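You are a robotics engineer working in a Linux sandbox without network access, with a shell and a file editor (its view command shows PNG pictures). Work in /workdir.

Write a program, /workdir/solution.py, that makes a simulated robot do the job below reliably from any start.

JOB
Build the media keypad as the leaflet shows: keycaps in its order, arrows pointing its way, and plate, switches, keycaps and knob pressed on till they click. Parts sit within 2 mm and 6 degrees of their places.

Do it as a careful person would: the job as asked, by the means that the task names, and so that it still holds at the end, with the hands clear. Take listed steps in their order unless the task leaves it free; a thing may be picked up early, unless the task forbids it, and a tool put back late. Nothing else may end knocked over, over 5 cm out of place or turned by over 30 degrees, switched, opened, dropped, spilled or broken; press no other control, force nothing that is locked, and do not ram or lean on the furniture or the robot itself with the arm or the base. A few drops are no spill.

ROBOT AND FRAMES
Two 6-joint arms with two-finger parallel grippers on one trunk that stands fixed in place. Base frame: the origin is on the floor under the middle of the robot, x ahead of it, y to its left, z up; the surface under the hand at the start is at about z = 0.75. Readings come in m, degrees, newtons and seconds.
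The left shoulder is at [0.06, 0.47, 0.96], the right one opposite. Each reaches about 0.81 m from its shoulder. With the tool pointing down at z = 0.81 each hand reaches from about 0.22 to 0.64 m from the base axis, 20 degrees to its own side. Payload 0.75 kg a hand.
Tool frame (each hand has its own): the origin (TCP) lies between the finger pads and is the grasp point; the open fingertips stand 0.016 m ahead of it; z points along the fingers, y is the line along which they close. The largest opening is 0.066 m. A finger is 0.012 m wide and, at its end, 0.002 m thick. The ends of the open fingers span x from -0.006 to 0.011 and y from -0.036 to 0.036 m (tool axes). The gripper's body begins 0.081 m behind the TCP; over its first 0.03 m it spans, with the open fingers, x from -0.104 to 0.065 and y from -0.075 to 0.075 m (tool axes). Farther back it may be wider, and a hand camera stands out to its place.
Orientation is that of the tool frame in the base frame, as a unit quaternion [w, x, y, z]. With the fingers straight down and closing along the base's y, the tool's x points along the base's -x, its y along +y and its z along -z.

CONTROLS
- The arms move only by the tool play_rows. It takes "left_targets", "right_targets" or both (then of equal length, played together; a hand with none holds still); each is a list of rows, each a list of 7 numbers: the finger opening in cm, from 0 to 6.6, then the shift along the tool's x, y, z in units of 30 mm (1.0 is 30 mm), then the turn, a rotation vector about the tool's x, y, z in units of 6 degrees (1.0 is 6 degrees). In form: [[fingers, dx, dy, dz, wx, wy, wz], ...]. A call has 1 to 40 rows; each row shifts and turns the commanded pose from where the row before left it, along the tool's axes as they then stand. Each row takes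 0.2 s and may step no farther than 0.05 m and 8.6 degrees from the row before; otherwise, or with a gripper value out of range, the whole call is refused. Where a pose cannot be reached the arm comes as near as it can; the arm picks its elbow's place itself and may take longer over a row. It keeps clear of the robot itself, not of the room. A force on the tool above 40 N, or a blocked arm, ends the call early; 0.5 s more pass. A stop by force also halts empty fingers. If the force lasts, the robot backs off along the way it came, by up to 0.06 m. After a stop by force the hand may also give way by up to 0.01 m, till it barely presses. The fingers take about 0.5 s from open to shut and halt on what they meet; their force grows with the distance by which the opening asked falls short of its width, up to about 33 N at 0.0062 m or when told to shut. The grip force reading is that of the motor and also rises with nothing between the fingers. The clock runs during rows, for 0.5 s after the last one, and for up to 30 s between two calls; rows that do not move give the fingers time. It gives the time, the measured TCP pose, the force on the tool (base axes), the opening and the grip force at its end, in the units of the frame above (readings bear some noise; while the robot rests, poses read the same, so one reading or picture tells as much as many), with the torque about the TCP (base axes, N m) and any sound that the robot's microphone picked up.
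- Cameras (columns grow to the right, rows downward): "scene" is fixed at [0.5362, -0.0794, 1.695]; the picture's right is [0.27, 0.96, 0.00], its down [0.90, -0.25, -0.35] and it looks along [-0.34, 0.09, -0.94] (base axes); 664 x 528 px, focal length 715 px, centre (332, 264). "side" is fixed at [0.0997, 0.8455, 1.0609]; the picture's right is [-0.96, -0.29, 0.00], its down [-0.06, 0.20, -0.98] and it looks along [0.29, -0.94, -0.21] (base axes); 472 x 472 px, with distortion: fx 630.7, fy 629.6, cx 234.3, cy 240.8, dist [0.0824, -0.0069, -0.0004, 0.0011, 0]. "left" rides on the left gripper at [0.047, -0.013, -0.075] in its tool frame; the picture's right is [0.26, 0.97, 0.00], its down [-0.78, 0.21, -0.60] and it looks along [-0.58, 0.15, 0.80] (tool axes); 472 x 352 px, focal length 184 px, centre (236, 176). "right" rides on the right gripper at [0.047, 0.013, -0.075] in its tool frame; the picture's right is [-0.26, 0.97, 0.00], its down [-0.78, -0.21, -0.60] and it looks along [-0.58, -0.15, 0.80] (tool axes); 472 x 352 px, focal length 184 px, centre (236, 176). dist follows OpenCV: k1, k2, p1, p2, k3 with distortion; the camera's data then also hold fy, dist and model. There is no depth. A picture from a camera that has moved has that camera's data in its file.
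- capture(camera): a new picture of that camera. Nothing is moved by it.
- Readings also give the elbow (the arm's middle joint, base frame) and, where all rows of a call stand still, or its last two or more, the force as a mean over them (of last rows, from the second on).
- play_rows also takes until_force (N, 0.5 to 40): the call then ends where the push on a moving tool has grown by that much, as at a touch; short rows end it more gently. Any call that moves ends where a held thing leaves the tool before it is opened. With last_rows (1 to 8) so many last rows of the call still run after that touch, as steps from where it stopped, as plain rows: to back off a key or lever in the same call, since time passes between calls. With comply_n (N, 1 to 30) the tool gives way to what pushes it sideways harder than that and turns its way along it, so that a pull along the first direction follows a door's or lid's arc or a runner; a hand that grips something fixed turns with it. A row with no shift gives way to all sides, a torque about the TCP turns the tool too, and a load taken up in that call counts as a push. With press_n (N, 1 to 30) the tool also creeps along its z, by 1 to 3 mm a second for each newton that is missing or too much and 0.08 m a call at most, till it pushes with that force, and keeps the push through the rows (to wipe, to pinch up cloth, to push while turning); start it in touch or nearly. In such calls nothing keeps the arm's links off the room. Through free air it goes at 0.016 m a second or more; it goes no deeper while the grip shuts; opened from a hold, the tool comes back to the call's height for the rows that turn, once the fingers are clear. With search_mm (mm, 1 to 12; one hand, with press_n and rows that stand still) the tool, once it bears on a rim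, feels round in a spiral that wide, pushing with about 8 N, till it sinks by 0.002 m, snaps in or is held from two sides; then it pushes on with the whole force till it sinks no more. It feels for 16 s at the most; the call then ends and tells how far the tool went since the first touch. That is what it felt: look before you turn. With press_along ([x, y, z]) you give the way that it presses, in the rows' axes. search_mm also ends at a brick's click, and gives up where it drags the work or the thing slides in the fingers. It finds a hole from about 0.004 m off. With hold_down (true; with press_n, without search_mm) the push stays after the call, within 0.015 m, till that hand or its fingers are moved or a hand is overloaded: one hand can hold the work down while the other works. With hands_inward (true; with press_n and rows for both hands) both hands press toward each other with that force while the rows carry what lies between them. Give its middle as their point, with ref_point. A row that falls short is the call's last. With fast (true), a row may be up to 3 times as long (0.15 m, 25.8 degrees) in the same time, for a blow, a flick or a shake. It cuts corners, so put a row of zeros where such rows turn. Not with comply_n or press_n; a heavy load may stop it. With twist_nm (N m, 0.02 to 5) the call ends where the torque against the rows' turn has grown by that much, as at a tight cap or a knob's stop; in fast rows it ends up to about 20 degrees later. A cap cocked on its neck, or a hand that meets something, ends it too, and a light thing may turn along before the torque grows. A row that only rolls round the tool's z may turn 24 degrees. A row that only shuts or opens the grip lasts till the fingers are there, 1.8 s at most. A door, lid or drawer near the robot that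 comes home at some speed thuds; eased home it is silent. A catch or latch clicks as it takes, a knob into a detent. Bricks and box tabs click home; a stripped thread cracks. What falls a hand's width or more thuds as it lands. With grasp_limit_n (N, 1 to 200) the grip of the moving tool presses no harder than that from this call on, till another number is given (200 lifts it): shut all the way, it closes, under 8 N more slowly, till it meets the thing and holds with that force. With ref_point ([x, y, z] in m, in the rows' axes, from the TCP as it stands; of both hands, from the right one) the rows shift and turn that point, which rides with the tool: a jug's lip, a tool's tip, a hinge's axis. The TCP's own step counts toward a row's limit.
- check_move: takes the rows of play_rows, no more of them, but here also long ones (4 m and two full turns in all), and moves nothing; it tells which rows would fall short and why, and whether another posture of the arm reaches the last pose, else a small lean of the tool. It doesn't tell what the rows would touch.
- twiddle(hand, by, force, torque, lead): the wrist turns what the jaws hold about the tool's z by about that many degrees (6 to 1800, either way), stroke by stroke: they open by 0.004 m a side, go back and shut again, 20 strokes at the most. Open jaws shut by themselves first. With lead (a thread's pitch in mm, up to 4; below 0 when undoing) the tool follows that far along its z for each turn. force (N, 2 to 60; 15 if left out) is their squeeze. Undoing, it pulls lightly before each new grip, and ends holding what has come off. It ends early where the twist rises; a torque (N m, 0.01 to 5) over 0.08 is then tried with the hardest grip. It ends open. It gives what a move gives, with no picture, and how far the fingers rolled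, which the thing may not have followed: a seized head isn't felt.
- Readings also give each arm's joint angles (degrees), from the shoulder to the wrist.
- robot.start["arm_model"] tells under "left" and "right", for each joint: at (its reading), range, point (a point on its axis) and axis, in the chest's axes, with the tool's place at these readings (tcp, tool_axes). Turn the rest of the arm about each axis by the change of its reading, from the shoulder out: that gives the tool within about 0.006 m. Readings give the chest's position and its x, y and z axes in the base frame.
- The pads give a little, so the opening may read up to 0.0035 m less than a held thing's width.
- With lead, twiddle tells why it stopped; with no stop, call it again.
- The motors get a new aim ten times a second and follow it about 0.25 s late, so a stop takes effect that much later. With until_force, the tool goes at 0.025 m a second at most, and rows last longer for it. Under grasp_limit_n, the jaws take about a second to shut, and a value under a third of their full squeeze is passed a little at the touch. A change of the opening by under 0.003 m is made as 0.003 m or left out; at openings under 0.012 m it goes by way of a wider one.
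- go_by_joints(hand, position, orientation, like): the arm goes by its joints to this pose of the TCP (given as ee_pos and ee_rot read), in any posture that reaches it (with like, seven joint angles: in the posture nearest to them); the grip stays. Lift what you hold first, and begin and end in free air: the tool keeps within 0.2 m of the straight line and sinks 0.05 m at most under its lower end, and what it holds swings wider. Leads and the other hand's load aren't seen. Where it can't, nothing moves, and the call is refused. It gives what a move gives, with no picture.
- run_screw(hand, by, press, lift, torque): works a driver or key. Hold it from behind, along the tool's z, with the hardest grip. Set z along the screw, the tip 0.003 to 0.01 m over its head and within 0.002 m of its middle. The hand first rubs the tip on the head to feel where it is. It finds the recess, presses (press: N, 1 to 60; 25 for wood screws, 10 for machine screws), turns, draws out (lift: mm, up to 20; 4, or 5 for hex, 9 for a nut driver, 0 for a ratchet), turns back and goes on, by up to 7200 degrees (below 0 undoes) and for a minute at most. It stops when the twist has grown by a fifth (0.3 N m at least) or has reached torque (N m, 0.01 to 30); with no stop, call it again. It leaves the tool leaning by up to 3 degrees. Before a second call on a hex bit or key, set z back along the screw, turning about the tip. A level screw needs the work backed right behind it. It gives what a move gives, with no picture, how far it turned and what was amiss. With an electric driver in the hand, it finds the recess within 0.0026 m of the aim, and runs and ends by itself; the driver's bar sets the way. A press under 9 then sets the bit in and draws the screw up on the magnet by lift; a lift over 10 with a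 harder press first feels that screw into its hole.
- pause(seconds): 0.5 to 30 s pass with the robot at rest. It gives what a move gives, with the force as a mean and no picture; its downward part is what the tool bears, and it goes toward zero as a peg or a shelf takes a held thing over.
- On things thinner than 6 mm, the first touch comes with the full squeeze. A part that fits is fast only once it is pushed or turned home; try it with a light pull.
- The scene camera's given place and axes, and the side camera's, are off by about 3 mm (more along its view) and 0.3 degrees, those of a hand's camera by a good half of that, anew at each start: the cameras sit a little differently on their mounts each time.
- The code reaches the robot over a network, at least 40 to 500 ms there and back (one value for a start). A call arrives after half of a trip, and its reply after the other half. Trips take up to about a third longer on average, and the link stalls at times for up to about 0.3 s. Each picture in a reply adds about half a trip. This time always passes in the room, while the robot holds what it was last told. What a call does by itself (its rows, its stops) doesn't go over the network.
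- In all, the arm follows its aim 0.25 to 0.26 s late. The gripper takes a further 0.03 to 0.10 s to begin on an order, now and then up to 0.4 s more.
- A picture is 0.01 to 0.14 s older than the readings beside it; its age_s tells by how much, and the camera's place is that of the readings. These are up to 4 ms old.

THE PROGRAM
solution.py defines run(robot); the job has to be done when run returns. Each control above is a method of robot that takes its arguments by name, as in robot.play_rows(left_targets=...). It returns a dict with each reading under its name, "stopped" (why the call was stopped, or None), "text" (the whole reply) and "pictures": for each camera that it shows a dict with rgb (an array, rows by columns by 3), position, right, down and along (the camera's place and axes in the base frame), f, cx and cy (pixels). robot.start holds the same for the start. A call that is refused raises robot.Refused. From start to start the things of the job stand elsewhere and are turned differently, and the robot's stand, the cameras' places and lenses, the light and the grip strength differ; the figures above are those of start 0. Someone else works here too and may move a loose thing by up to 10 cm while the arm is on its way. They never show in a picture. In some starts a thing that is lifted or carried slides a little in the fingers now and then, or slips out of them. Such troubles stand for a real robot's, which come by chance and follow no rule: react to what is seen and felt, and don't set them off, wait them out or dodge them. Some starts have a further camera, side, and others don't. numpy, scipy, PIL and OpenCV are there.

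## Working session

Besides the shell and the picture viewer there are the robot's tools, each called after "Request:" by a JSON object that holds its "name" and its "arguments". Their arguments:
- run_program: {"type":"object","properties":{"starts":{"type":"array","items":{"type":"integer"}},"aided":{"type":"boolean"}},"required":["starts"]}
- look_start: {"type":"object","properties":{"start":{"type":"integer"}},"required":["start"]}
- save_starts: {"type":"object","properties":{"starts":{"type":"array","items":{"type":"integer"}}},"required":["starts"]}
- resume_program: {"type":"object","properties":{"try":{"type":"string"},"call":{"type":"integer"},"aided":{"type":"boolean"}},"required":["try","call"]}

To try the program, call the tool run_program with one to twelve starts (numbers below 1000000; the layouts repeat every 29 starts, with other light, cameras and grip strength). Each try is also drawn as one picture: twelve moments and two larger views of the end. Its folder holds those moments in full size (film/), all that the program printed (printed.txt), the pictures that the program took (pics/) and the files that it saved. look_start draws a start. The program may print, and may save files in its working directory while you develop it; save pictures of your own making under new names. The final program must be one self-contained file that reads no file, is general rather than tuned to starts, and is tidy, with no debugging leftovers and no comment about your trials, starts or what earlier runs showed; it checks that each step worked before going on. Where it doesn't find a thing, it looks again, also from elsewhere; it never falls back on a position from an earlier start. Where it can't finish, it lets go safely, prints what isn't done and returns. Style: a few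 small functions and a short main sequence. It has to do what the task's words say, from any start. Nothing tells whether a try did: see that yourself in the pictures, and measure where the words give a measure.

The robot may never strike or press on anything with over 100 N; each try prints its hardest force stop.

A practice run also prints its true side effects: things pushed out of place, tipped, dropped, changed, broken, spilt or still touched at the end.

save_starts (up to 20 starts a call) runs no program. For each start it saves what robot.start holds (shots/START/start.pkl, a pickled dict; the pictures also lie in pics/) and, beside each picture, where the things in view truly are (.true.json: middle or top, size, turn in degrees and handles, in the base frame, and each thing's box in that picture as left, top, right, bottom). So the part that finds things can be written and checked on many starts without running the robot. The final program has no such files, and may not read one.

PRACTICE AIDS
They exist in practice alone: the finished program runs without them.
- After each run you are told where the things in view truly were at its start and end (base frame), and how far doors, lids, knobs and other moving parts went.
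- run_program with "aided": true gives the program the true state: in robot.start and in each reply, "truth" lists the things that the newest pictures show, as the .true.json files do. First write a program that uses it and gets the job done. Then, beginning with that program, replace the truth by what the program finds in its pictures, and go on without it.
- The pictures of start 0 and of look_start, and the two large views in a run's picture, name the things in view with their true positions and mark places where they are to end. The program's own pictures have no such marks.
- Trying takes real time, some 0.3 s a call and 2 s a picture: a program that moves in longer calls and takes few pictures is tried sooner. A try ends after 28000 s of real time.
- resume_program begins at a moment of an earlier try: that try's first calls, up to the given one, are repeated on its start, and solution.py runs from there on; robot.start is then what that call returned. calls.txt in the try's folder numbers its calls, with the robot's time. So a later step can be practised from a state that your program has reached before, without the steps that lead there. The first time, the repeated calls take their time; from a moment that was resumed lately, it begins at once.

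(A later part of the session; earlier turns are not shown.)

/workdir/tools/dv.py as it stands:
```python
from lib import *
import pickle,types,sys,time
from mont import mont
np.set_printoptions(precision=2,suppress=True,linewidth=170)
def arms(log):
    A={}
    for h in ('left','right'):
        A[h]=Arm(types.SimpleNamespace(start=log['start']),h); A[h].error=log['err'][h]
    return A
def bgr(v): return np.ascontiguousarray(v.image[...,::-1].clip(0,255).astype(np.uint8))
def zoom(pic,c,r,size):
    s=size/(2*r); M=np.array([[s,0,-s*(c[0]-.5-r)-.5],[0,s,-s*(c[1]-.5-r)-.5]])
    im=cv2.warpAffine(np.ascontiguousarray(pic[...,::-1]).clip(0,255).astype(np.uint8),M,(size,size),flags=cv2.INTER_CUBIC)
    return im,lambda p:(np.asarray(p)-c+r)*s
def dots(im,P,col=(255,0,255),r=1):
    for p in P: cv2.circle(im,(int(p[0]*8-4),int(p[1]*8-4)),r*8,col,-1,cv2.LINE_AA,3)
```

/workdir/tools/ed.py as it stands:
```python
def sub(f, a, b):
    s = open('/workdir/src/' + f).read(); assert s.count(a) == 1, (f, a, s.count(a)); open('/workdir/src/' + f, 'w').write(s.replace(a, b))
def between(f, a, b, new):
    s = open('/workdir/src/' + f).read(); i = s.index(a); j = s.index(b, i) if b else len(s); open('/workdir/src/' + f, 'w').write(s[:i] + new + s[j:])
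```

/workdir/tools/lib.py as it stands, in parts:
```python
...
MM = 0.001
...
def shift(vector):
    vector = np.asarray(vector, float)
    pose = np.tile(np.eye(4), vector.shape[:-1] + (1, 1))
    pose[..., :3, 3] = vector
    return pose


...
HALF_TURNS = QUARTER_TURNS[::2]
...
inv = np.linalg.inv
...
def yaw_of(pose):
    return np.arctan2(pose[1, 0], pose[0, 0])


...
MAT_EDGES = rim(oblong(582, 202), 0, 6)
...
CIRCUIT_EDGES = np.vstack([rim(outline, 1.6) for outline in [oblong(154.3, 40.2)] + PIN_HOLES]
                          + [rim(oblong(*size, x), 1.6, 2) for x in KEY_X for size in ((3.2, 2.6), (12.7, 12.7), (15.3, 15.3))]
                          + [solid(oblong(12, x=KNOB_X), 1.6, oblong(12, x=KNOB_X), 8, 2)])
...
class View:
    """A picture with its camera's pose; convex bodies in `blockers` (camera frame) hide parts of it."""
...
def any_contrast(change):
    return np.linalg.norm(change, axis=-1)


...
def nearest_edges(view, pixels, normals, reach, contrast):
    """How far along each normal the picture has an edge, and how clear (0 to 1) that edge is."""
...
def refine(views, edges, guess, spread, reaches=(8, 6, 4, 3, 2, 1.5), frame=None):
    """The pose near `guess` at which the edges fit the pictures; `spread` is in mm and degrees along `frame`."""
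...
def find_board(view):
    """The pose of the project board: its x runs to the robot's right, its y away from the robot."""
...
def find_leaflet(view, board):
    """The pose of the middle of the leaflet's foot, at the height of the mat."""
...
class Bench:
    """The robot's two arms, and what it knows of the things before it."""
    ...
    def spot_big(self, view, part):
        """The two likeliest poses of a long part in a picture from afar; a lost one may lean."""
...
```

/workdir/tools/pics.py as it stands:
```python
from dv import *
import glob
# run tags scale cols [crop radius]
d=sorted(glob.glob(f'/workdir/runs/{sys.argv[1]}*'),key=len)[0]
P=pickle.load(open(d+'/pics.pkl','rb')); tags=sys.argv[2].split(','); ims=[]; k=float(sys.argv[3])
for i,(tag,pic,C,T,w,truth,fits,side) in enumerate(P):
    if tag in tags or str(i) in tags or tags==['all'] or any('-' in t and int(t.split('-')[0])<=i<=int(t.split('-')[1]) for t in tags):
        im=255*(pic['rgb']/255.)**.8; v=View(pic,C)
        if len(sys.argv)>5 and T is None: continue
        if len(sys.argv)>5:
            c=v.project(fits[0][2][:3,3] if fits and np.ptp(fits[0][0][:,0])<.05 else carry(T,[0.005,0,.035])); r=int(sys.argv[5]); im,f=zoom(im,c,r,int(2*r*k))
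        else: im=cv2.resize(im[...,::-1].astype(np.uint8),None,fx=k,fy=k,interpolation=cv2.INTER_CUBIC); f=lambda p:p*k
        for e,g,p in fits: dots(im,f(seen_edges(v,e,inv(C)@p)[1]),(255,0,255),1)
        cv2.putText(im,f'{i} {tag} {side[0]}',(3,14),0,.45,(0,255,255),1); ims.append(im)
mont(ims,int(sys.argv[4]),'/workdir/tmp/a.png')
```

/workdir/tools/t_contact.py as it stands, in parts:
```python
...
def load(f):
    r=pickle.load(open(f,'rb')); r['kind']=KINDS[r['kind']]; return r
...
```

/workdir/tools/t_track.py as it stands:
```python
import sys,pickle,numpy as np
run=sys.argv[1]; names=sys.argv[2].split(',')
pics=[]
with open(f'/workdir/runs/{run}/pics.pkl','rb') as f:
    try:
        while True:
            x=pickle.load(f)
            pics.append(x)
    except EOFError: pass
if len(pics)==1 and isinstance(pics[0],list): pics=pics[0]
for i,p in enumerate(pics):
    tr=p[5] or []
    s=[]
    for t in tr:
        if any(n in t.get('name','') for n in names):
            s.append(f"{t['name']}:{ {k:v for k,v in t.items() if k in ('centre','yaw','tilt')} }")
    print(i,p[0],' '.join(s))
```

View /workdir/tmp/a.png

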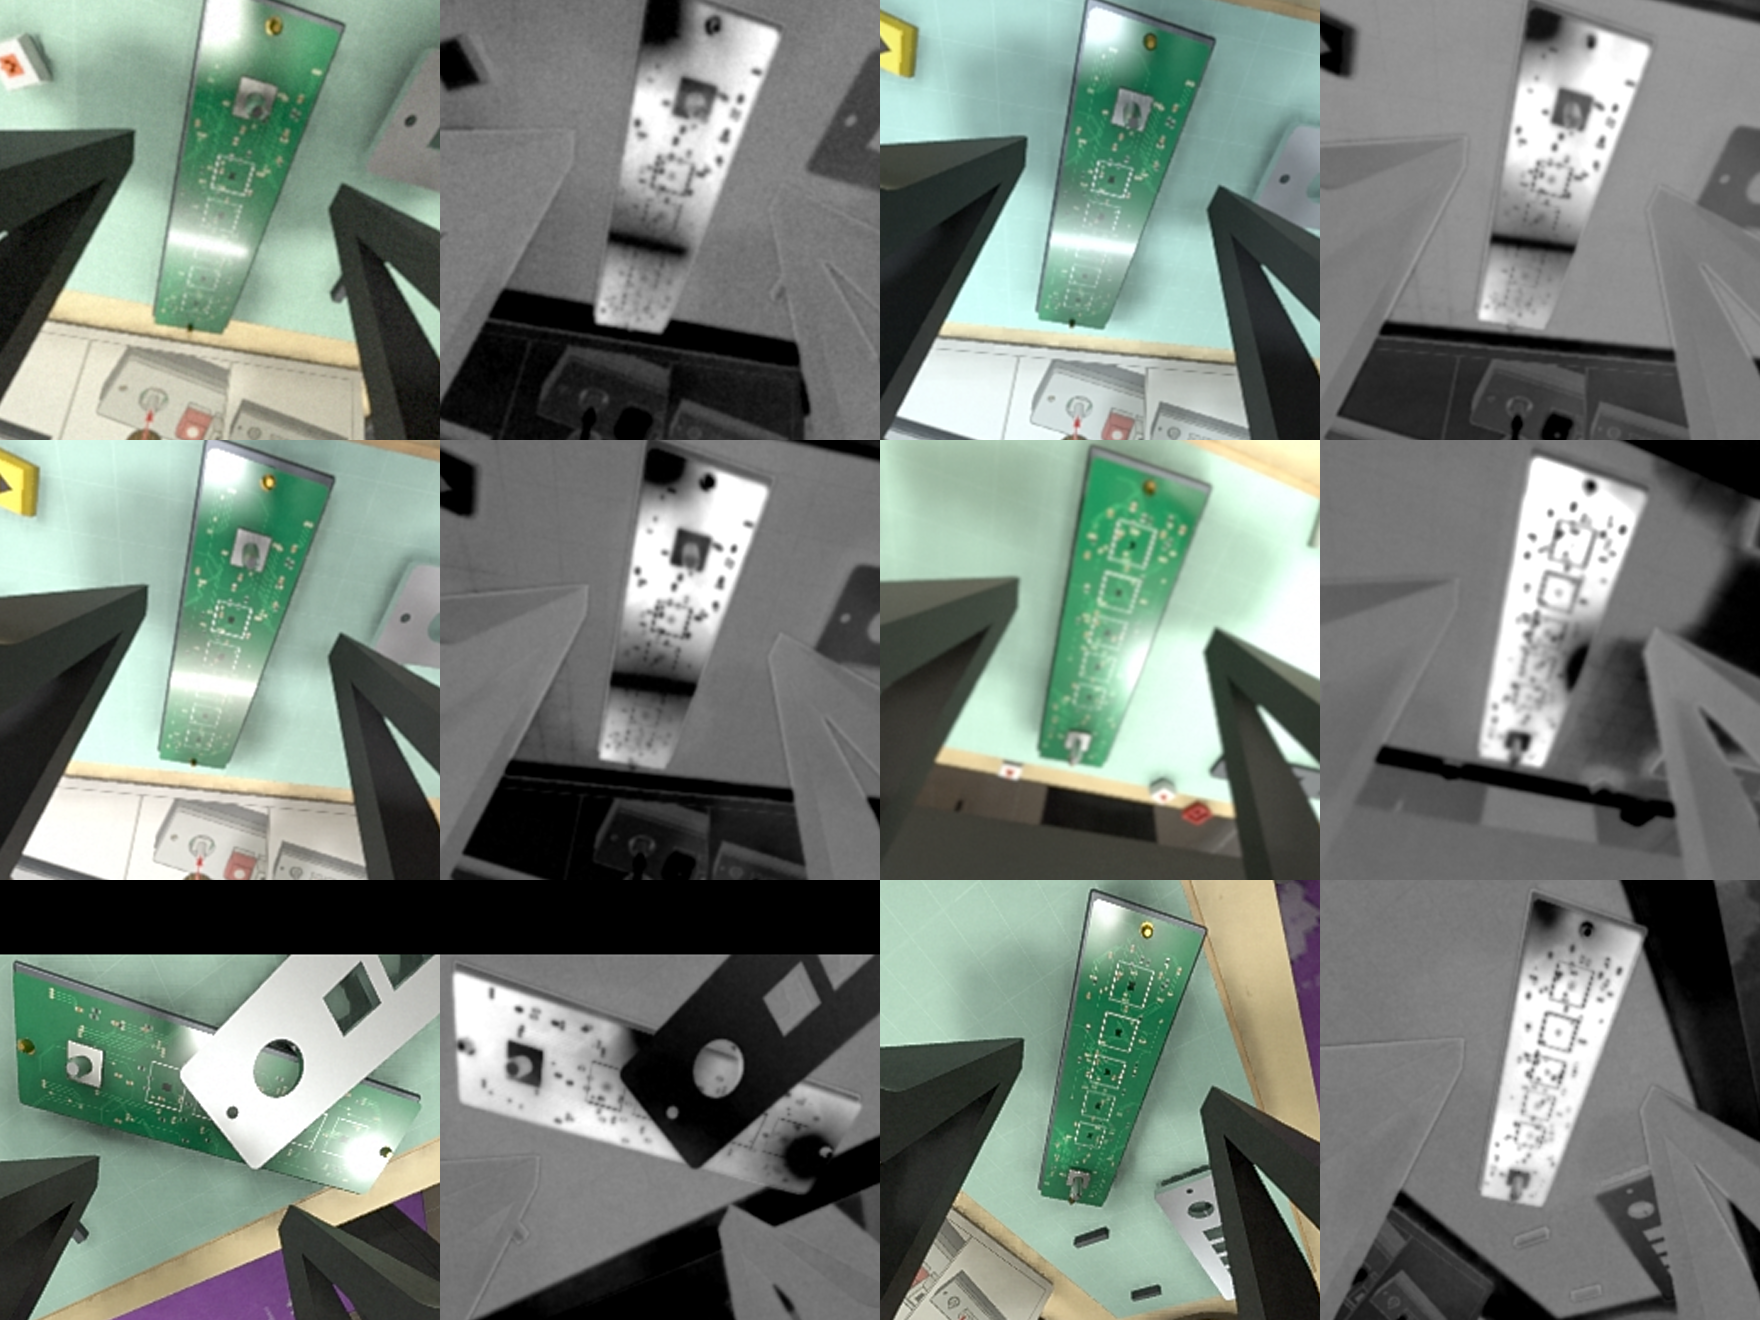

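```bash
cd /workdir/tools; python3 t_track.py 068_start353 plate | sed -n 1,30p; python3 pics.py 068_start353 38,39,40,41 1.4 2; sed -n '355,374p' ../runs/068_start353/calls.txt | cut -c1-200; grep -n "#355\|#359\|#370" -A6 ../runs/068_start353/out.txt | cut -c1-150 | head -40
```

```text
0 scene switch plate:{'centre': [0.445, 0.305, 0.771], 'yaw': -90.0, 'tilt': 0}
1 measure_big switch plate:{'centre': [0.445, 0.305, 0.771], 'yaw': -90.0, 'tilt': 0}
2 lay_down switch plate:{'centre': [0.445, 0.305, 0.771], 'yaw': -90.0, 'tilt': 0}
3 lower switch plate:{'centre': [0.445, 0.305, 0.771], 'yaw': -90.0, 'tilt': 0}
4 lower switch plate:{'centre': [0.445, 0.305, 0.771], 'yaw': -90.0, 'tilt': 0}
5 lower switch plate:{'centre': [0.445, 0.305, 0.771], 'yaw': -90.0, 'tilt': 0}
6 lower switch plate:{'centre': [0.445, 0.305, 0.771], 'yaw': -90.0, 'tilt': 0}
7 measure_big switch plate:{'centre': [0.445, 0.305, 0.771], 'yaw': -90.0, 'tilt': 0}
8 measure_big switch plate:{'centre': [0.445, 0.305, 0.771], 'yaw': -90.0, 'tilt': 0}
9 lay_down switch plate:{'centre': [0.445, 0.305, 0.771], 'yaw': -90.0, 'tilt': 0}
10 measure_big switch plate:{'centre': [0.445, 0.305, 0.771], 'yaw': -90.0, 'tilt': 0}
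11 measure_big switch plate:{'centre': [0.445, 0.305, 0.771], 'yaw': -90.0, 'tilt': 0}
12 measure_big switch plate:{'centre': [0.445, 0.305, 0.771], 'yaw': -90.0, 'tilt': 0}
13 scene switch plate:{'centre': [0.445, 0.305, 0.771], 'yaw': -90.0, 'tilt': 0}
14 survey switch plate:{'centre': [0.445, 0.305, 0.771], 'yaw': -90.0, 'tilt': 0}
15 scene switch plate:{'centre': [0.445, 0.305, 0.771], 'yaw': -90.0, 'tilt': 0}
16 measure_big switch plate:{'centre': [0.445, 0.305, 0.771], 'yaw': -90.0, 'tilt': 0}
17 measure_big switch plate:{'centre': [0.445, 0.305, 0.771], 'yaw': -90.0, 'tilt': 0}
18 lay_down switch plate:{'centre': [0.445, 0.305, 0.771], 'yaw': -90.0, 'tilt': 0}
19 measure_big switch plate:{'centre': [0.445, 0.305, 0.771], 'yaw': -90.0, 'tilt': 0}
20 measure_big switch plate:{'centre': [0.445, 0.305, 0.771], 'yaw': -90.0, 'tilt': 0}
21 lay_down switch plate:{'centre': [0.445, 0.305, 0.771], 'yaw': -90.0, 'tilt': 0}
22 measure_big switch plate:{'centre': [0.445, 0.305, 0.771], 'yaw': -90.0, 'tilt': 0}
23 scene switch plate:{'centre': [0.445, 0.305, 0.771], 'yaw': -90.0, 'tilt': 0}
24 measure_big switch plate:{'centre': [0.445, 0.305, 0.771], 'yaw': -90.0, 'tilt': 0}
25 measure_big switch plate:{'centre': [0.445, 0.305, 0.771], 'yaw': -90.0, 'tilt': 0}
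26 lay_down switch plate:{'centre': [0.445, 0.305, 0.771], 'yaw': -90.0, 'tilt': 0}
27 measure_big switch plate:{'centre': [0.445, 0.305, 0.771], 'yaw': -90.0, 'tilt': 0}
28 measure_big switch plate:{'centre': [0.445, 0.305, 0.771], 'yaw': -90.0, 'tilt': 0}
29 lay_down switch plate:{'centre': [0.445, 0.305, 0.771], 'yaw': -90.0, 'tilt': 0}
355 493.3 s play_rows
356 495.6 s play_rows
357 496.3 s go_by_joints
358 497.1 s play_rows
359 497.1 s capture
360 498.7 s play_rows
361 500.3 s play_rows
362 501.9 s play_rows
363 503.4 s play_rows
364 505.0 s play_rows
365 506.6 s play_rows
366 508.1 s play_rows
367 509.5 s play_rows
368 510.8 s play_rows
369 511.8 s play_rows
370 513.0 s play_rows
371 515.2 s play_rows
372 516.0 s go_by_joints
373 516.0 s capture
374 524.0 s play_rows
249:   > lay_down #355 t493  plate
250-    measure_held_big pic39 q0.65 [-0.4 0.0 -0.2 -0.7 -0.1 0.2]
251:    > lower #359 t497 left 6
252-     settle 7 [-0.0 0.3 -0.7 -0.1 -0.1 -0.2]
253-     slide [1.0 -0.3 -0.2 0.1 0.1 0.1] F [-3.   2.9  3. ]
254-     slide [-0.4 -0.8 -0.7 0.3 -0.2 -0.2] F [-4.2  1.6  4.8]
255-    < lower -0.327
256:  > measure_big #370 t513  circuit board
257-   measure_big pic40 q0.42 [0.7 1.3 0.6 -0.1 -0.1 0.0]
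258-   measure_big pic40 q0.35 [-0.7 -1.2 0.7 0.0 0.1 0.1]
259-  > fit_circuit_board #373 t516 
260-   > back_on_stands #373 t516  circuit board
261-    > take_big #373 t516  circuit board
262-     > choose_big_grasp #373 t516  circuit board True 0
```

View /workdir/tmp/a.png

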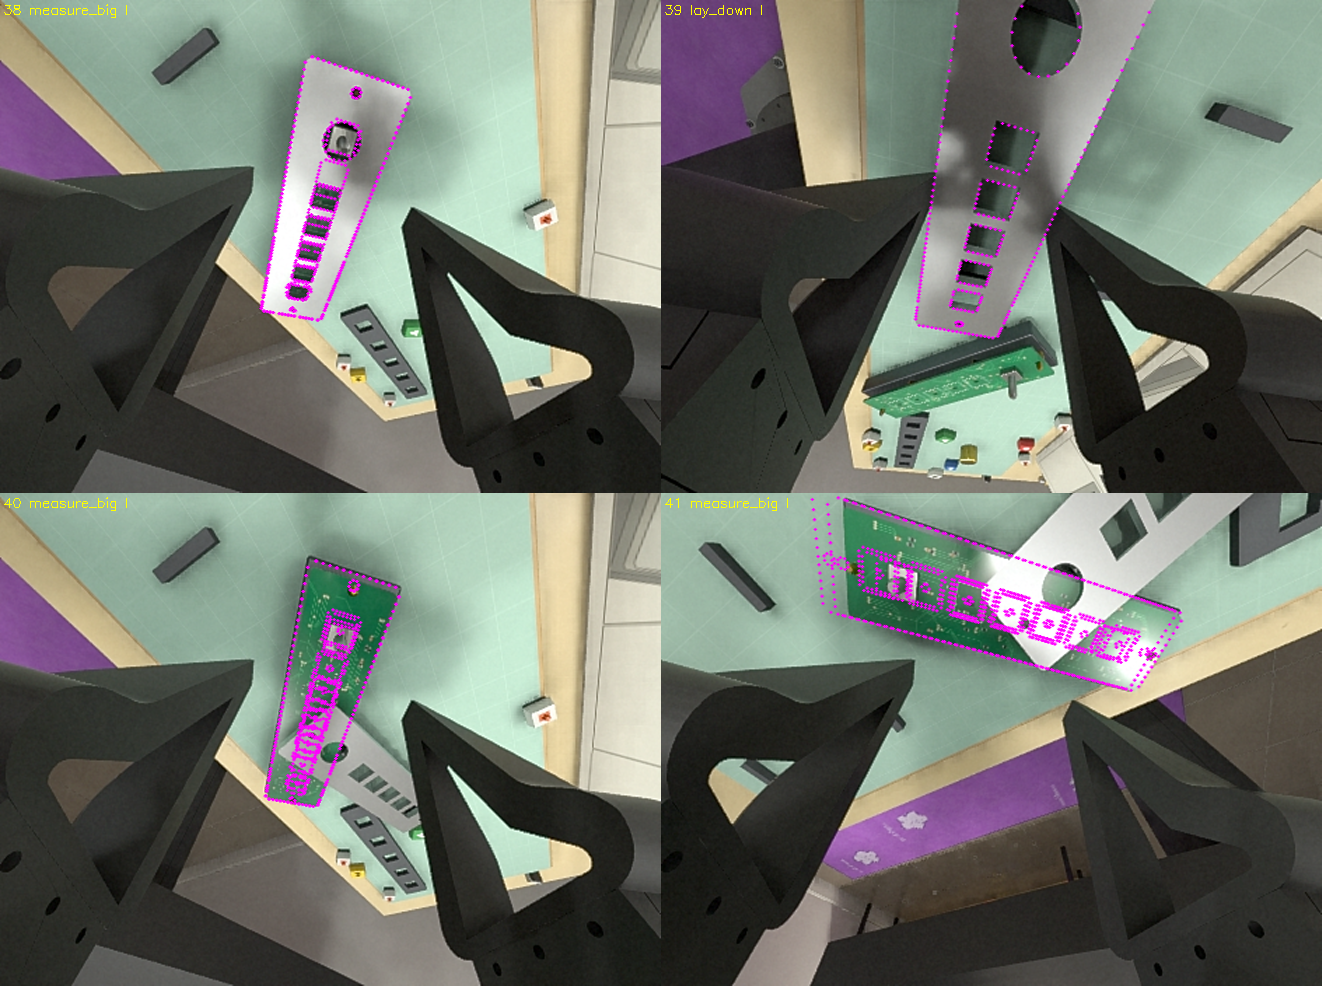

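```bash
cd /workdir; cat tools/build.py; cat > solution.py <<'E'
def run(robot):
    def show(tag):
        r = robot.capture(camera="left"); s = robot.capture(camera="scene")
        for q in (r, s):
            print(tag, q.get("time"), q.get("left_width"), q.get("left_ee_pos"), [(t["centre"], t["yaw"], t.get("tilt")) for t in q["truth"] if "plate" in t["name"]])
    print(robot.start["left_width"], robot.start["left_ee_pos"], robot.start["text"][:600])
    show("now")
    for i in range(3):
        r = robot.play_rows(left_targets=[[5.7, 0, 0, -0.4, 0, 0, 0]])
        print(r["stopped"], r["left_width"]); show("up")
E
```

```text
import sys,glob
src=''.join(open(f).read() for f in sorted(glob.glob('/workdir/src/*.py')))
open('/workdir/tools/lib.py','w').write(src)
if len(sys.argv)>1 and sys.argv[1]!='-':
    src+='\n\n'+''.join(open(f).read()+'\n' for f in sys.argv[1:])
open('/workdir/solution.py','w').write(src)
```

Request:
{"name": "resume_program", "arguments": {"try": "068_start353", "call": 370, "aided": true}}

```text
start 353: the program ran to its end; ended at 516 s after 11 calls; force stops 0; side effects: none; picture: runs/069_start353/film.png
truly, at the start (base frame, m): keypad case middle [0.48, 0.098, 0.774], turned 157.0 degrees; keypad circuit board middle [0.535, 0.305, 0.779], turned -90.0 degrees; switch plate middle [0.445, 0.305, 0.771], turned -90.0 degrees; key switch middle [0.402, -0.136, 0.768], turned 61.0 degrees; key switch middle [0.572, -0.202, 0.757], turned 43.0 degrees; key switch middle [0.391, -0.028, 0.768], turned 148.0 degrees; key switch middle [0.588, -0.054, 0.768], turned 33.0 degrees; key switch middle [0.586, 0.071, 0.768], turned -84.0 degrees; keycap middle [0.5, -0.12, 0.765], turned -90.0 degrees; keycap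 middle [0.474, -0.01, 0.765], turned 151.0 degrees; keycap middle [0.391, -0.065, 0.765], turned -109.0 degrees; keycap middle [0.484, -0.169, 0.765], turned 69.0 degrees; keycap middle [0.574, -0.011, 0.765], turned -173.0 degrees; knurled knob middle [0.512, -0.056, 0.769], turned 2.0 degrees; project board middle [0.49, 0.11, 0.759], turned -90.0 degrees; precision screwdriver middle [0.723, -0.172, 0.756], turned -6.0 degrees
truly, at the end (base frame, m): keypad case middle [0.457, 0.143, 0.774], turned -134.0 degrees; keypad circuit board middle [0.457, 0.143, 0.79], turned 46.0 degrees; switch plate middle [0.469, 0.07, 0.777], turned 102.0 degrees; key switch middle [0.402, -0.136, 0.768], turned 61.0 degrees; key switch middle [0.572, -0.202, 0.757], turned 43.0 degrees; key switch middle [0.391, -0.028, 0.768], turned 148.0 degrees; key switch middle [0.588, -0.054, 0.768], turned 33.0 degrees; key switch middle [0.586, 0.071, 0.768], turned -84.0 degrees; keycap middle [0.5, -0.12, 0.765], turned -90.0 degrees; keycap middle [0.477, -0.024, 0.765], turned 154.0 degrees; keycap middle [0.391, -0.065, 0.765], turned -109.0 degrees; keycap middle [0.484, -0.169, 0.765], turned 69.0 degrees; keycap middle [0.574, -0.011, 0.765], turned -173.0 degrees; knurled knob middle [0.512, -0.056, 0.769], turned 2.0 degrees; project board middle [0.49, 0.11, 0.759], turned -90.0 degrees; steel parts dish middle [0.53, 0.51, 0.771], turned 0.0 degrees
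0.0573 [0.4456, 0.3037, 0.8196] time: 513.0
left_ee_pos: [0.4456, 0.3037, 0.8196]
left_ee_rot: [-0.013, 0.755, 0.655, -0.012]
left_wrist_force: [-1.8, -0.1, -5.8]
left_wrist_torque: [-0.05, -0.09, -0.04]
left_width: 0.0573
left_grasp_force: 0.0
left_joint angles: [23.1, 26.7, 0.0, 100.6, 0.6, 54.6, -75.4]
left_elbow: [0.2329, 0.3959, 1.2012]
right_ee_pos: [0.2388, -0.4698, 1.0008]
right_ee_rot: [0.003, -0.003, 1.0, 0.002]
right_wrist_force: [-0.8, 0.5, -0.5]
right_wrist_torque: [-0.02, -0.01, 0.08]
right_width: 0.066
right_grasp_force: 0.1
right_joint angles: [-0.1, -34.2, 0.0, 132.1, 0.2, 81.9, -0.5]
right_elbow: [-0.0591, 
now None None None [([0.469, 0.07, 0.777], 102.0, 10)]
now None None None [([0.469, 0.07, 0.777], 102.0, 10)]
None 0.0573
up None None None [([0.469, 0.07, 0.777], 102.0, 10)]
up None None None [([0.469, 0.07, 0.777], 102.0, 10)]
None 0.0573
up None None None [([0.469, 0.07, 0.777], 102.0, 10)]
up None None None [([0.469, 0.07, 0.777], 102.0, 10)]
None 0.0573
up None None None [([0.469, 0.07, 0.777], 102.0, 10)]
up None None None [([0.469, 0.07, 0.777], 102.0, 10)]
```

```bash
cd /workdir; cat > solution.py <<'E'
def run(robot):
    def show(tag):
        r = robot.capture(camera="left")
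        print(tag, [(t["centre"], t["yaw"], t.get("tilt")) for t in r["truth"] if "plate" in t["name"]])
    print(robot.start["text"][:260])
    show("now")
    r = robot.play_rows(left_targets=[[5.7, 0, 0, 0, 0, 0, 0]])
    print(r["stopped"], r["left_width"], r["text"][-300:]); show("open")
    for i in range(3):
        r = robot.play_rows(left_targets=[[5.7, 0, 0, -0.4, 0, 0, 0]])
        print(r["stopped"], r["left_width"]); show("up")
E
```

```text
(no output)
```

Request:
{"name": "resume_program", "arguments": {"try": "068_start353", "call": 368, "aided": true}}

```text
start 353: the program ran to its end; ended at 514 s after 9 calls; force stops 0; side effects: none; picture: runs/070_start353/film.png
truly, at the start (base frame, m): keypad case middle [0.48, 0.098, 0.774], turned 157.0 degrees; keypad circuit board middle [0.535, 0.305, 0.779], turned -90.0 degrees; switch plate middle [0.445, 0.305, 0.771], turned -90.0 degrees; key switch middle [0.402, -0.136, 0.768], turned 61.0 degrees; key switch middle [0.572, -0.202, 0.757], turned 43.0 degrees; key switch middle [0.391, -0.028, 0.768], turned 148.0 degrees; key switch middle [0.588, -0.054, 0.768], turned 33.0 degrees; key switch middle [0.586, 0.071, 0.768], turned -84.0 degrees; keycap middle [0.5, -0.12, 0.765], turned -90.0 degrees; keycap middle [0.474, -0.01, 0.765], turned 151.0 degrees; keycap middle [0.391, -0.065, 0.765], turned -109.0 degrees; keycap middle [0.484, -0.169, 0.765], turned 69.0 degrees; keycap middle [0.574, -0.011, 0.765], turned -173.0 degrees; knurled knob middle [0.512, -0.056, 0.769], turned 2.0 degrees; project board middle [0.49, 0.11, 0.759], turned -90.0 degrees; precision screwdriver middle [0.723, -0.172, 0.756], turned -6.0 degrees
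truly, at the end (base frame, m): keypad case middle [0.457, 0.143, 0.774], turned -134.0 degrees; keypad circuit board middle [0.457, 0.143, 0.79], turned 46.0 degrees; switch plate middle [0.444, 0.305, 0.771], turned 90.0 degrees; key switch middle [0.402, -0.136, 0.768], turned 61.0 degrees; key switch middle [0.572, -0.202, 0.757], turned 43.0 degrees; key switch middle [0.391, -0.028, 0.768], turned 148.0 degrees; key switch middle [0.588, -0.054, 0.768], turned 33.0 degrees; key switch middle [0.586, 0.071, 0.768], turned -84.0 degrees; keycap middle [0.5, -0.12, 0.765], turned -90.0 degrees; keycap middle [0.474, -0.01, 0.765], turned 151.0 degrees; keycap middle [0.391, -0.065, 0.765], turned -109.0 degrees; keycap middle [0.484, -0.169, 0.765], turned 69.0 degrees; keycap middle [0.574, -0.011, 0.765], turned -173.0 degrees; knurled knob middle [0.512, -0.056, 0.769], turned 2.0 degrees; project board middle [0.49, 0.11, 0.759], turned -90.0 degrees; steel parts dish middle [0.53, 0.51, 0.771], turned 0.0 degrees
time: 510.8
left_ee_pos: [0.4444, 0.3031, 0.7841]
left_ee_rot: [-0.014, 0.754, 0.657, -0.014]
left_wrist_force: [-4.7, 1.2, 4.5]
left_wrist_torque: [0.05, -0.06, 0.09]
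left_width: 0.0453
left_grasp_force: 33.2
left_joint angles: [23.1, 31.0, 0.0, 101.5, 1.0, 4
now [([0.444, 0.305, 0.771], 90.0, 0)]
None 0.0573 h: 0.066
right_grasp_force: 0.1
right_joint angles: [-0.1, -34.2, 0.0, 132.1, 0.2, 81.9, -0.5]
right_elbow: [-0.0591, -0.47, 1.2418]
left joints allow a turn about the tool's z of: [100.0, -250.0]
chest position: [-0.0001, -0.0, 0.9601]
chest axes: [[1.0, 0.0, 0.0], [0.0, 1.0, 0.0], [0.0, 0.0, 1.0]]
open [([0.444, 0.305, 0.771], 90.0, 0)]
None 0.0573
up [([0.444, 0.305, 0.771], 90.0, 0)]
None 0.0573
up [([0.444, 0.305, 0.771], 90.0, 0)]
None 0.0573
up [([0.444, 0.305, 0.771], 90.0, 0)]
```

Request:
{"name": "resume_program", "arguments": {"try": "068_start353", "call": 369, "aided": true}}

```text
start 353: the program ran to its end; ended at 515 s after 9 calls; force stops 0; side effects: none; picture: runs/071_start353/film.png
truly, at the start (base frame, m): keypad case middle [0.48, 0.098, 0.774], turned 157.0 degrees; keypad circuit board middle [0.535, 0.305, 0.779], turned -90.0 degrees; switch plate middle [0.445, 0.305, 0.771], turned -90.0 degrees; key switch middle [0.402, -0.136, 0.768], turned 61.0 degrees; key switch middle [0.572, -0.202, 0.757], turned 43.0 degrees; key switch middle [0.391, -0.028, 0.768], turned 148.0 degrees; key switch middle [0.588, -0.054, 0.768], turned 33.0 degrees; key switch middle [0.586, 0.071, 0.768], turned -84.0 degrees; keycap middle [0.5, -0.12, 0.765], turned -90.0 degrees; keycap middle [0.474, -0.01, 0.765], turned 151.0 degrees; keycap middle [0.391, -0.065, 0.765], turned -109.0 degrees; keycap middle [0.484, -0.169, 0.765], turned 69.0 degrees; keycap middle [0.574, -0.011, 0.765], turned -173.0 degrees; knurled knob middle [0.512, -0.056, 0.769], turned 2.0 degrees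; project board middle [0.49, 0.11, 0.759], turned -90.0 degrees; precision screwdriver middle [0.723, -0.172, 0.756], turned -6.0 degrees
truly, at the end (base frame, m): keypad case middle [0.457, 0.143, 0.774], turned -134.0 degrees; keypad circuit board middle [0.457, 0.143, 0.79], turned 46.0 degrees; switch plate middle [0.469, 0.07, 0.777], turned 102.0 degrees; key switch middle [0.402, -0.136, 0.768], turned 61.0 degrees; key switch middle [0.572, -0.202, 0.757], turned 43.0 degrees; key switch middle [0.391, -0.028, 0.768], turned 148.0 degrees; key switch middle [0.588, -0.054, 0.768], turned 33.0 degrees; key switch middle [0.586, 0.071, 0.768], turned -84.0 degrees; keycap middle [0.5, -0.12, 0.765], turned -90.0 degrees; keycap middle [0.477, -0.024, 0.765], turned 154.0 degrees; keycap middle [0.391, -0.065, 0.765], turned -109.0 degrees; keycap middle [0.484, -0.169, 0.765], turned 69.0 degrees; keycap middle [0.574, -0.011, 0.765], turned -173.0 degrees; knurled knob middle [0.512, -0.056, 0.769], turned 2.0 degrees; project board middle [0.49, 0.11, 0.759], turned -90.0 degrees; steel parts dish middle [0.53, 0.51, 0.771], turned 0.0 degrees
time: 511.8
left_ee_pos: [0.4454, 0.3027, 0.784]
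left_ee_rot: [-0.012, 0.754, 0.657, -0.013]
left_wrist_force: [-1.9, 0.6, 3.2]
left_mean force: [-1.79, 1.15, 3.26]
left_wrist_torque: [0.05, 0.1, -0.09]
left_width: 0.0573
left_grasp_force: 0.2
left_joint angle
now [([0.469, 0.07, 0.777], 102.0, 10)]
None 0.0573 : 0.066
right_grasp_force: 0.1
right_joint angles: [-0.1, -34.2, 0.0, 132.1, 0.2, 81.9, -0.5]
right_elbow: [-0.059, -0.4701, 1.2419]
left joints allow a turn about the tool's z of: [100.0, -250.0]
chest position: [-0.0001, -0.0, 0.9601]
chest axes: [[1.0, 0.0, 0.0], [0.0, 1.0, 0.0], [0.0, 0.0, 1.0]]
open [([0.469, 0.07, 0.777], 102.0, 10)]
None 0.0573
up [([0.469, 0.07, 0.777], 102.0, 10)]
None 0.0573
up [([0.469, 0.07, 0.777], 102.0, 10)]
None 0.0573
up [([0.469, 0.07, 0.777], 102.0, 10)]
```

```bash
cd /workdir; grep -n "any_contrast\|onto_mat\|contrast" src/*.py | cut -c1-170; ls tools | tr '\n' ' '; ls shots | wc -l; sed -n 1,84p src/f_bench.py
```

```text
src/c_view.py:43:def any_contrast(change):
src/c_view.py:47:def onto_mat(change):
src/c_view.py:66:def nearest_edges(view, pixels, normals, reach, contrast):
src/c_view.py:72:    slope = contrast(profile[:, 2:] - profile[:, :-2])
src/c_view.py:96:                contrast = onto_mat if edges is MAT_EDGES else any_contrast
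src/c_view.py:98:                rows.append(np.column_stack([slopes, *nearest_edges(view, pixels, normals, reach, contrast)]))
src/c_view.py:128:    scores = (clearness(any_contrast(one - other), (one + other) / 2) ** 2).mean(-1).astype(np.float32)
src/h_parts.py:85:def mark_contrast(views, kind, poses):
src/h_parts.py:108:    guess = guess @ kind.aliases[np.argmax(mark_contrast(views, kind, poses(x)))]
src/h_parts.py:112:    looks = paints / 700 + 0.2 * mark_contrast(views, kind, poses(x))[0]
__pycache__ build.py cam.py crop.py dev1.py dev2.py dev3.py ds.py dv.py ed.py edge.py ins.py kin.py last.sh lib.py mk_insp.py mk_insp_b.py mont.py pics.py sc.py scenes.py t_acc.py t_alias.py t_awk.py t_bias.py t_big.py t_body.py t_cal.py t_cap.py t_ck.py t_close.py t_col.py t_contact.py t_drop.py t_fail.py t_fb.py t_fb2.py t_fb3.py t_fb4.py t_fb5.py t_fing.py t_geo.py t_geo2.py t_grav.py t_held.py t_hold.py t_ins.py t_ins2.py t_ins3.py t_insp.py t_insp2.py t_insp2b.py t_insp3.py t_insp4.py t_insp_b.py t_jumps.py t_land.py t_lat.py t_loc.py t_low.py t_miss.py t_mv.py t_mv2.py t_mv3.py t_mv4.py t_mv5.py t_noclick.py t_noise.py t_one.py t_others.py t_over.py t_over2.py t_park.py t_pcb.py t_pcb2.py t_pcb3.py t_pcb4.py t_ph.py t_plan.py t_push.py t_rank.py t_rec.py t_res.py t_seq.py t_set.py t_set2.py t_sh.py t_st.py t_st2.py t_stand.py t_sur.py t_sur2.py t_sym.py t_tab.py t_tau.py t_track.py t_try.py t_try2.py t_widths.py t_widths2.py t_x.py t_yaw.py t_zoom.py truth.py 120
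# ---------------------------------------------------------------- finding the board and calibrating

def top_view(view, image, frame, half, pixel):
    """The plane z = 0 of `frame` as seen from above, and the frame's x, y of each of its pixels."""
    grid = np.stack(np.meshgrid(*[np.arange(-h, h, pixel) for h in half]), -1)
    pixels = view.project(carry(frame, np.insert(grid, 2, 0, axis=-1).reshape(-1, 3))).reshape(grid.shape)
    return sample(image * view.open, pixels), grid


def find_board(view):
    """The pose of the project board: its x runs to the robot's right, its y away from the robot."""
    found, (red, green, _) = [], np.moveaxis(view.image, -1, 0)
    for yaw in np.arange(-110, -69, 2) * DEG:
        frame = flat(0.4, 0.1, MAT_Z, yaw)
        mint, grid = top_view(view, np.clip((green - red) / (green + 40), -0.2, 0.2), frame, (0.65, 0.4), 3 * MM)
        pattern = np.pad(np.pad(np.zeros((55, 182), np.float32), 6, constant_values=1), 6, constant_values=-0.9)
        _, best, _, (column, row) = cv2.minMaxLoc(cv2.filter2D(mint, -1, pattern, borderType=cv2.BORDER_CONSTANT))
        found.append((best, frame @ shift([*grid[row, column], 0])))
    guess = max(found, key=lambda item: item[0])[1]
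    place = lambda x: [inv(view.pose) @ guess @ flat(x[0], x[1], 0, x[2])]
    x, _ = align([(view, MAT_EDGES)], place, [0.01, 0.01, 2 * DEG], (6, 4, 2))
    x, quality = align([(view, MAT_EDGES), (view, RACK_EDGES)], lambda x: place(x) * 2, [0.01, 0.01, 2 * DEG], (2, 1.5), x)
    return guess @ flat(x[0], x[1], 0, x[2]), quality


def find_leaflet(view, board):
    """The pose of the middle of the leaflet's foot, at the height of the mat."""
    x, y = np.array([(x, 0) for x in range(-200, 201, 5)] + [(x, y) for x in (-210, 210) for y in range(5, 60, 3)]).T
    border = np.c_[x, y * np.sin(LEAFLET_LEAN), y * np.cos(LEAFLET_LEAN) - 11] * MM
    inward = np.where((y > 0)[:, None], -np.sign(x)[:, None] * X, Y) * 2 * MM
    dx, dy, yaw = np.mgrid[-24:25:3, -12:13, -4:4.1:0.5].reshape(3, -1)
    poses = board @ shift(np.c_[dx, dy + 132, 0 * dx] * MM) @ about(Z, yaw * DEG)
    bluish = np.log((view.image[..., 2] + 5) / (view.image[..., 0] + 5))
    step = sample(bluish, view.project(carry(poses, border + inward))) - sample(bluish, view.project(carry(poses, border - inward)))
    return poses[np.argmax(step.clip(-0.3, 0.3).sum(1) - np.hypot(dx, 3 * dy) / 30)]


def spot_long_part(view, paint, board, edges, height, roll):
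    """Poses at which the picture shows something like these edges beside this paint, this high over the mat and so far rolled."""
    level = np.median(edges[:, 2])
    frame, pixel, flat_edges = raised(board, height) @ shift(level * Z), 1.5 * MM, edges[abs(edges[:, 2] - level) < 6 * MM]
    (paint, grid), *tops = [top_view(view, image, frame, (0.39, 0.17), pixel) for image in (paint, *np.moveaxis(view.image, -1, 0))]
    slopes = np.array([np.gradient(np.log(top + 20)) for top, _ in tops])
    lines = ((slopes[:, 1] + 1j * slopes[:, 0]) ** 2).sum(0)
    lines *= np.minimum(0.3 + 2 * cv2.blur(paint, (7, 7)), 1) / (abs(lines) + 0.03)
    lines = [cv2.GaussianBlur(half.copy(), (0, 0), 0.7) for half in (lines.real, lines.imag)]
    sight = (inv(frame) @ view.pose)[:3, 2]
    flatten = np.array([1, 1j, -(sight[0] + 1j * sight[1]) / min(sight[2], -0.5)])
    spins, scores = about(Z, np.arange(0, 360, 2) * DEG) @ about(X, roll) @ shift(-level * Z), []
    for spin in spins:
        cells = np.round(carry(spin, flat_edges[:, :3]) @ flatten / pixel) + 80 + 80j
        pattern = np.zeros((161, 161), complex)
        np.add.at(pattern, (cells.imag.astype(int), cells.real.astype(int)), -(rotate(spin, flat_edges[:, 3:6]) @ flatten) ** 2)
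        scores.append(sum(cv2.filter2D(image, -1, half, borderType=cv2.BORDER_CONSTANT)
                          for image, half in zip(lines, (pattern.real, pattern.imag))))
    best, spin = np.max(scores, 0), np.argmax(scores, 0)
    guesses = [frame @ shift([*grid[peak], 0]) @ spins[spin[peak]] for peak in sorted(peaks(best, 2, 0), key=lambda peak: -best[peak])[:30]]
    return [guess @ half_turn for guess in guesses for half_turn in HALF_TURNS]


def peaks(image, radius, least):
    return list(zip(*np.nonzero((image >= cv2.dilate(image, np.ones((2 * radius + 1,) * 2))) & (image > least))))


def fit_errors(arm, shots, board, marks):
    """Finds the arm's errors from hand-camera pictures of its fingertips, the board and `marks` (edges, rough pose)."""
    views, joints = [arm.view(*shot) for shot in shots], np.array([q for _, q in shots])
    fingers = View(dict(shots[0][0], rgb=np.percentile([picture["rgb"] for picture, _ in shots], 80, axis=0)))
    marks = [(MAT_EDGES, board), (RACK_EDGES, board)] + marks
    spread = np.r_[ERROR_SPREAD, [0] * 6, [3 * MM, 3 * MM, DEG] * (len(marks) - 2)]
    sights = [(fingers, FINGER_EDGES)] + [(view, edges) for edges, _ in marks for view in views]

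    def place(x):
        cameras = inv(arm.true_pose(joints, x[:15]) @ arm.true_mount(x[:15]))
        poses = [pose @ flat(dx, dy, 0, yaw) for (_, pose), (dx, dy, yaw) in zip(marks, x[15:].reshape(-1, 3))]
        return np.concatenate([[inv(arm.true_mount(x[:15]))]] + [cameras @ pose for pose in poses])

    x = np.zeros(len(spread))
    for count, reaches in ((1, (12, 9, 6, 4, 2)), (1 + len(views), (35, 30, 25, 18, 12, 8, 5)),
                           (len(sights), (10, 7, 5, 4, 3, 2, 2, 1.5))):
        x, quality = align(sights[:count], place, spread + 1e-9, reaches, x)
    return x[:15], quality
```

```bash
cd /workdir/tools; cp -r ../src ../bak/src_2350; cp lib.py lib_old.py; python3 - <<'E'
from ed import *
sub('c_view.py','''def any_contrast(change):
    return np.linalg.norm(change, axis=-1)


def onto_mat(change):
    return 3 * np.maximum(change @ [1, -1, 0], 0)
''','''def contrast(edges, change):
    """How strongly this change of colour speaks for one of the edges; the mat and the circuit board show by their green."""
    if edges is MAT_EDGES:
        return 3 * np.maximum(change @ [1, -1, 0], 0)
    return abs(change @ [6, -5, 0]) if edges is CIRCUIT_EDGES else np.linalg.norm(change, axis=-1)
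''')
sub('c_view.py','def nearest_edges(view, pixels, normals, reach, contrast):','def nearest_edges(view, edges, pixels, normals, reach):')
sub('c_view.py','slope = contrast(profile','slope = contrast(edges, profile')
sub('c_view.py','                contrast = onto_mat if edges is MAT_EDGES else any_contrast\n','')
sub('c_view.py','nearest_edges(view, pixels, normals, reach, contrast)]','nearest_edges(view, edges, pixels, normals, reach)]')
sub('c_view.py','any_contrast(one - other)','contrast(edges, one - other)')
E
python3 build.py ../exp/trace.py
cat > t_spot.py <<'E'
import sys,importlib,glob,pickle,types,numpy as np
L=importlib.import_module(sys.argv[1]); out=[]
for d in sorted(sum([glob.glob(f'/workdir/runs/{r}_*') for r in sys.argv[2].split(',')],[])):
    P=pickle.load(open(d+'/pics.pkl','rb')); tag,pic,C,T,w,truth,fits,side=P[0]
    if tag!='scene' or not truth: continue
    b=L.Bench.__new__(L.Bench); MM=L.MM
    L.Arm=lambda *a:None; b=L.Bench(None); v=L.View(pic); b.board,_=L.find_board(v); b.leaflet=L.find_leaflet(v,b.board)
    b.plate.home,b.circuit.home=b.board@L.shift(np.array([[-195,-45,8],[-195,45,8]])*MM)
    for p in b.big[:2]: p.pose,_=b.spot_big(v,p)
    t=[t for t in truth if 'circ' in t['name']][0]; p=b.circuit.pose
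    q=L.refine([v],L.CIRCUIT_EDGES,p,(2,2,.1,.1,.1,1.5),(1.5,))[1]; qr=L.refine([v],L.CIRCUIT_EDGES,p@L.HALF_TURNS[1],(2,2,.1,.1,.1,1.5),(2,1.5))[1]
    rel=(L.inv(b.board)@p)[:2,3]/MM
    print(d[-7:],((p[:2,3]-t['centre'][:2])/MM).round(),round((L.yaw_of(p)/L.DEG-t['yaw']+180)%360-180,1),rel.round(1),'q%.2f r%.2f'%(q,qr),flush=True)
E
(python3 t_spot.py lib 066,067,068 > ../tmp/o1.txt & python3 t_spot.py lib_old 066,067,068 > ../tmp/o2.txt; wait); paste ../tmp/o1.txt ../tmp/o2.txt
```

```text
tart227 [3. 9.] -0.3 [-200.1   44.9] q0.52 r0.48	tart227 [3. 9.] -0.2 [-200.    44.9] q0.50 r0.46
tart401 [-1.  1.] 0.1 [-194.1   45. ] q0.62 r0.58	tart401 [-1.  1.] 0.1 [-194.1   44.9] q0.60 r0.51
tart402 [-0.  0.] -0.4 [-195.7   44.1] q0.72 r0.64	tart402 [-0.  0.] -0.4 [-195.6   43.9] q0.73 r0.64
tart403 [2. 8.] 0.2 [-194.4   44.5] q0.67 r0.59	tart403 [2. 8.] 0.2 [-194.6   44.5] q0.62 r0.50
tart404 [1. 6.] 0.7 [-194.9   44.8] q0.61 r0.54	tart404 [1. 6.] 0.7 [-194.9   44.8] q0.50 r0.40
tart405 [ 0. -2.] 0.2 [-195.8   44.2] q0.71 r0.61	tart405 [ 0. -2.] 0.2 [-196.    44.1] q0.68 r0.56
tart406 [-4. -5.] 0.0 [-193.6   44.5] q0.55 r0.49	tart406 [-4. -5.] 0.1 [-193.6   44.3] q0.52 r0.47
tart407 [1. 2.] -0.0 [-194.9   44.9] q0.59 r0.54	tart407 [1. 2.] 0.0 [-194.8   44.8] q0.58 r0.51
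tart409 [0. 6.] -0.1 [-194.    44.6] q0.64 r0.57	tart409 [0. 6.] -0.1 [-193.8   44.5] q0.56 r0.48
tart410 [1. 5.] 0.2 [-199.2   46. ] q0.66 r0.56	tart410 [1. 5.] 0.2 [-199.3   46.2] q0.59 r0.48
start59 [ 3. -3.] 0.3 [-194.3   44.9] q0.68 r0.57	start59 [ 3. -3.] 0.4 [-194.2   44.9] q0.71 r0.57
start66 [-4.  1.] -0.2 [-194.3   44.9] q0.74 r0.64	start66 [-4.  1.] -0.2 [-194.3   44.8] q0.68 r0.55
tart340 [-1.  1.] -0.0 [-194.5   45. ] q0.75 r0.65	tart340 [-1.  1.] -0.0 [-194.6   44.9] q0.68 r0.55
tart341 [-8.  2.] 0.2 [-190.7   43.1] q0.56 r0.55	tart341 [-8.  1.] 0.2 [-189.8   42.7] q0.49 r0.46
tart342 [ 2. -2.] 0.0 [-195.6   45.2] q0.65 r0.58	tart342 [ 2. -2.] 0.0 [-195.8   45. ] q0.56 r0.50
tart343 [ 0. -5.] -0.2 [-194.8   45. ] q0.69 r0.59	tart343 [-0. -5.] -0.3 [-194.7   44.8] q0.65 r0.57
tart344 [-3.  1.] -0.1 [-192.7   44.5] q0.61 r0.57	tart344 [-3.  1.] 0.1 [-193.3   44.3] q0.55 r0.48
tart345 [-3.  7.] -0.1 [-196.6   45.3] q0.64 r0.55	tart345 [-3.  7.] -0.1 [-196.4   45.2] q0.63 r0.52
tart346 [ 1. -3.] 0.3 [-194.5   44.8] q0.70 r0.61	tart346 [ 1. -3.] 0.3 [-194.3   44.8] q0.71 r0.60
tart347 [-6.  5.] -0.3 [-193.3   45.1] q0.71 r0.60	tart347 [-6.  5.] -0.2 [-193.3   45.1] q0.70 r0.58
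tart348 [3. 0.] -0.1 [-193.9   44.7] q0.59 r0.56	tart348 [2. 0.] 0.0 [-193.8   44.4] q0.52 r0.45
tart349 [-2.  9.] 0.1 [-196.    45.2] q0.62 r0.55	tart349 [-2.  9.] 0.1 [-196.1   45.2] q0.61 r0.51
tart350 [3. 3.] -0.2 [-195.7   45.1] q0.62 r0.54	tart350 [3. 3.] -0.2 [-195.4   45.1] q0.62 r0.50
tart351 [3. 5.] -0.2 [-195.9   45. ] q0.60 r0.54	tart351 [2. 5.] -0.2 [-195.8   44.9] q0.56 r0.47
tart352 [ 3. -4.] 0.0 [-194.9   44.8] q0.57 r0.54	tart352 [ 3. -4.] 0.1 [-194.5   44.5] q0.53 r0.47
tart353 [ 2. -0.] -0.1 [-195.1   45. ] q0.71 r0.61	tart353 [ 2. -0.] -0.1 [-195.    44.9] q0.68 r0.56
tart354 [ 9. -6.] -0.2 [-194.9   45.2] q0.61 r0.54	tart354 [10. -6.] 0.1 [-194.9   45.9] q0.60 r0.49
tart355 [-1. -5.] -0.2 [-195.5   45. ] q0.72 r0.61	tart355 [-1. -5.] -0.2 [-195.4   45. ] q0.73 r0.59
tart357 [-2.  2.] 0.0 [-195.2   45.2] q0.63 r0.60	tart357 [-2.  3.] 0.2 [-195.8   45.4] q0.55 r0.47
tart358 [ 2. -3.] -0.3 [-195.3   44.5] q0.52 r0.48	tart358 [ 3. -3.] 0.2 [-195.3   45. ] q0.43 r0.34
tart359 [1. 1.] -0.1 [-194.3   44.9] q0.72 r0.62	tart359 [1. 1.] -0.1 [-194.3   44.8] q0.66 r0.57
tart360 [-3.  2.] 0.2 [-194.9   45.2] q0.49 r0.45	tart360 [-3.  2.] 0.2 [-195.    45.2] q0.43 r0.34
tart361 [-2.  7.] -0.2 [-194.8   45. ] q0.63 r0.56	tart361 [-2.  7.] 0.1 [-194.8   45.1] q0.57 r0.49
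tart362 [ 3. -8.] -0.1 [-194.8   44.8] q0.69 r0.60	tart362 [ 3. -8.] 0.1 [-194.8   45. ] q0.64 r0.53
tart363 [-1.  1.] 0.0 [-195.1   44.9] q0.60 r0.54	tart363 [-2.  1.] 0.1 [-194.9   44.7] q0.55 r0.47
tart365 [ 5. -1.] 0.0 [-196.3   45.6] q0.61 r0.57	tart365 [ 5. -0.] 0.2 [-196.6   46.2] q0.53 r0.48
```

```bash
cd /workdir/tools; grep -n "seen_edges\|np.pad(\[\|\[:, 12\]" ../src/*.py | cut -c1-180; python3 - <<'E'
from ed import *
between('c_view.py','def contrast(edges, change):','def seen_edges','''def contrast(change, tints):
    """How strongly a change of colour speaks for an edge; for a tinted edge only the change along its tint counts."""
    return np.where(tints.any(-1), np.maximum((change * tints).sum(-1), 0), np.linalg.norm(change, axis=-1))


''')
E
sed -n 40,62p ../src/c_view.py
```

```text
../src/c_view.py:50:def seen_edges(view, edges, placed):
../src/c_view.py:56:    keep = np.where(edges[:, 12] > 0, one ^ other, one | other) & (sample(view.open, pixels) > 0.99)
../src/c_view.py:93:            points, pixels, normals = seen_edges(view, edges, placed[0, i])
../src/c_view.py:121:    points, _, normals = seen_edges(view, edges, inv(view.pose) @ guess)
../src/l_build.py:227:    return edges + np.pad([x * MM, 0, height * MM], (0, 10))
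    return np.concatenate(parts).reshape(pixels.shape[:-1] + image.shape[2:])


def contrast(change, tints):
    """How strongly a change of colour speaks for an edge; for a tinted edge only the change along its tint counts."""
    return np.where(tints.any(-1), np.maximum((change * tints).sum(-1), 0), np.linalg.norm(change, axis=-1))


def seen_edges(view, edges, placed):
    """The edge points that face the camera and are not hidden, with their pixels and normals."""
    points = carry(placed, edges[:, :3])
    one, other = [(rotate(placed, edges[:, i:i + 3]) * unit(points)).sum(1) < -0.02 for i in (6, 9)]
    pixels = view.pixels(points)
    along = unit(view.pixels(points + 0.1 * MM * rotate(placed, edges[:, 3:6])) - pixels)
    keep = np.where(edges[:, 12] > 0, one ^ other, one | other) & (sample(view.open, pixels) > 0.99)
    keep = np.flatnonzero(keep)[np.unique(pixels[keep] // 2.5 @ [1, 1000], return_index=True)[1]]
    return edges[keep, :3], pixels[keep], along[keep] @ [[0, 1], [-1, 0]]


def clearness(change, level):
    return np.tanh(5 * change / (level.mean(-1) + 20))
```

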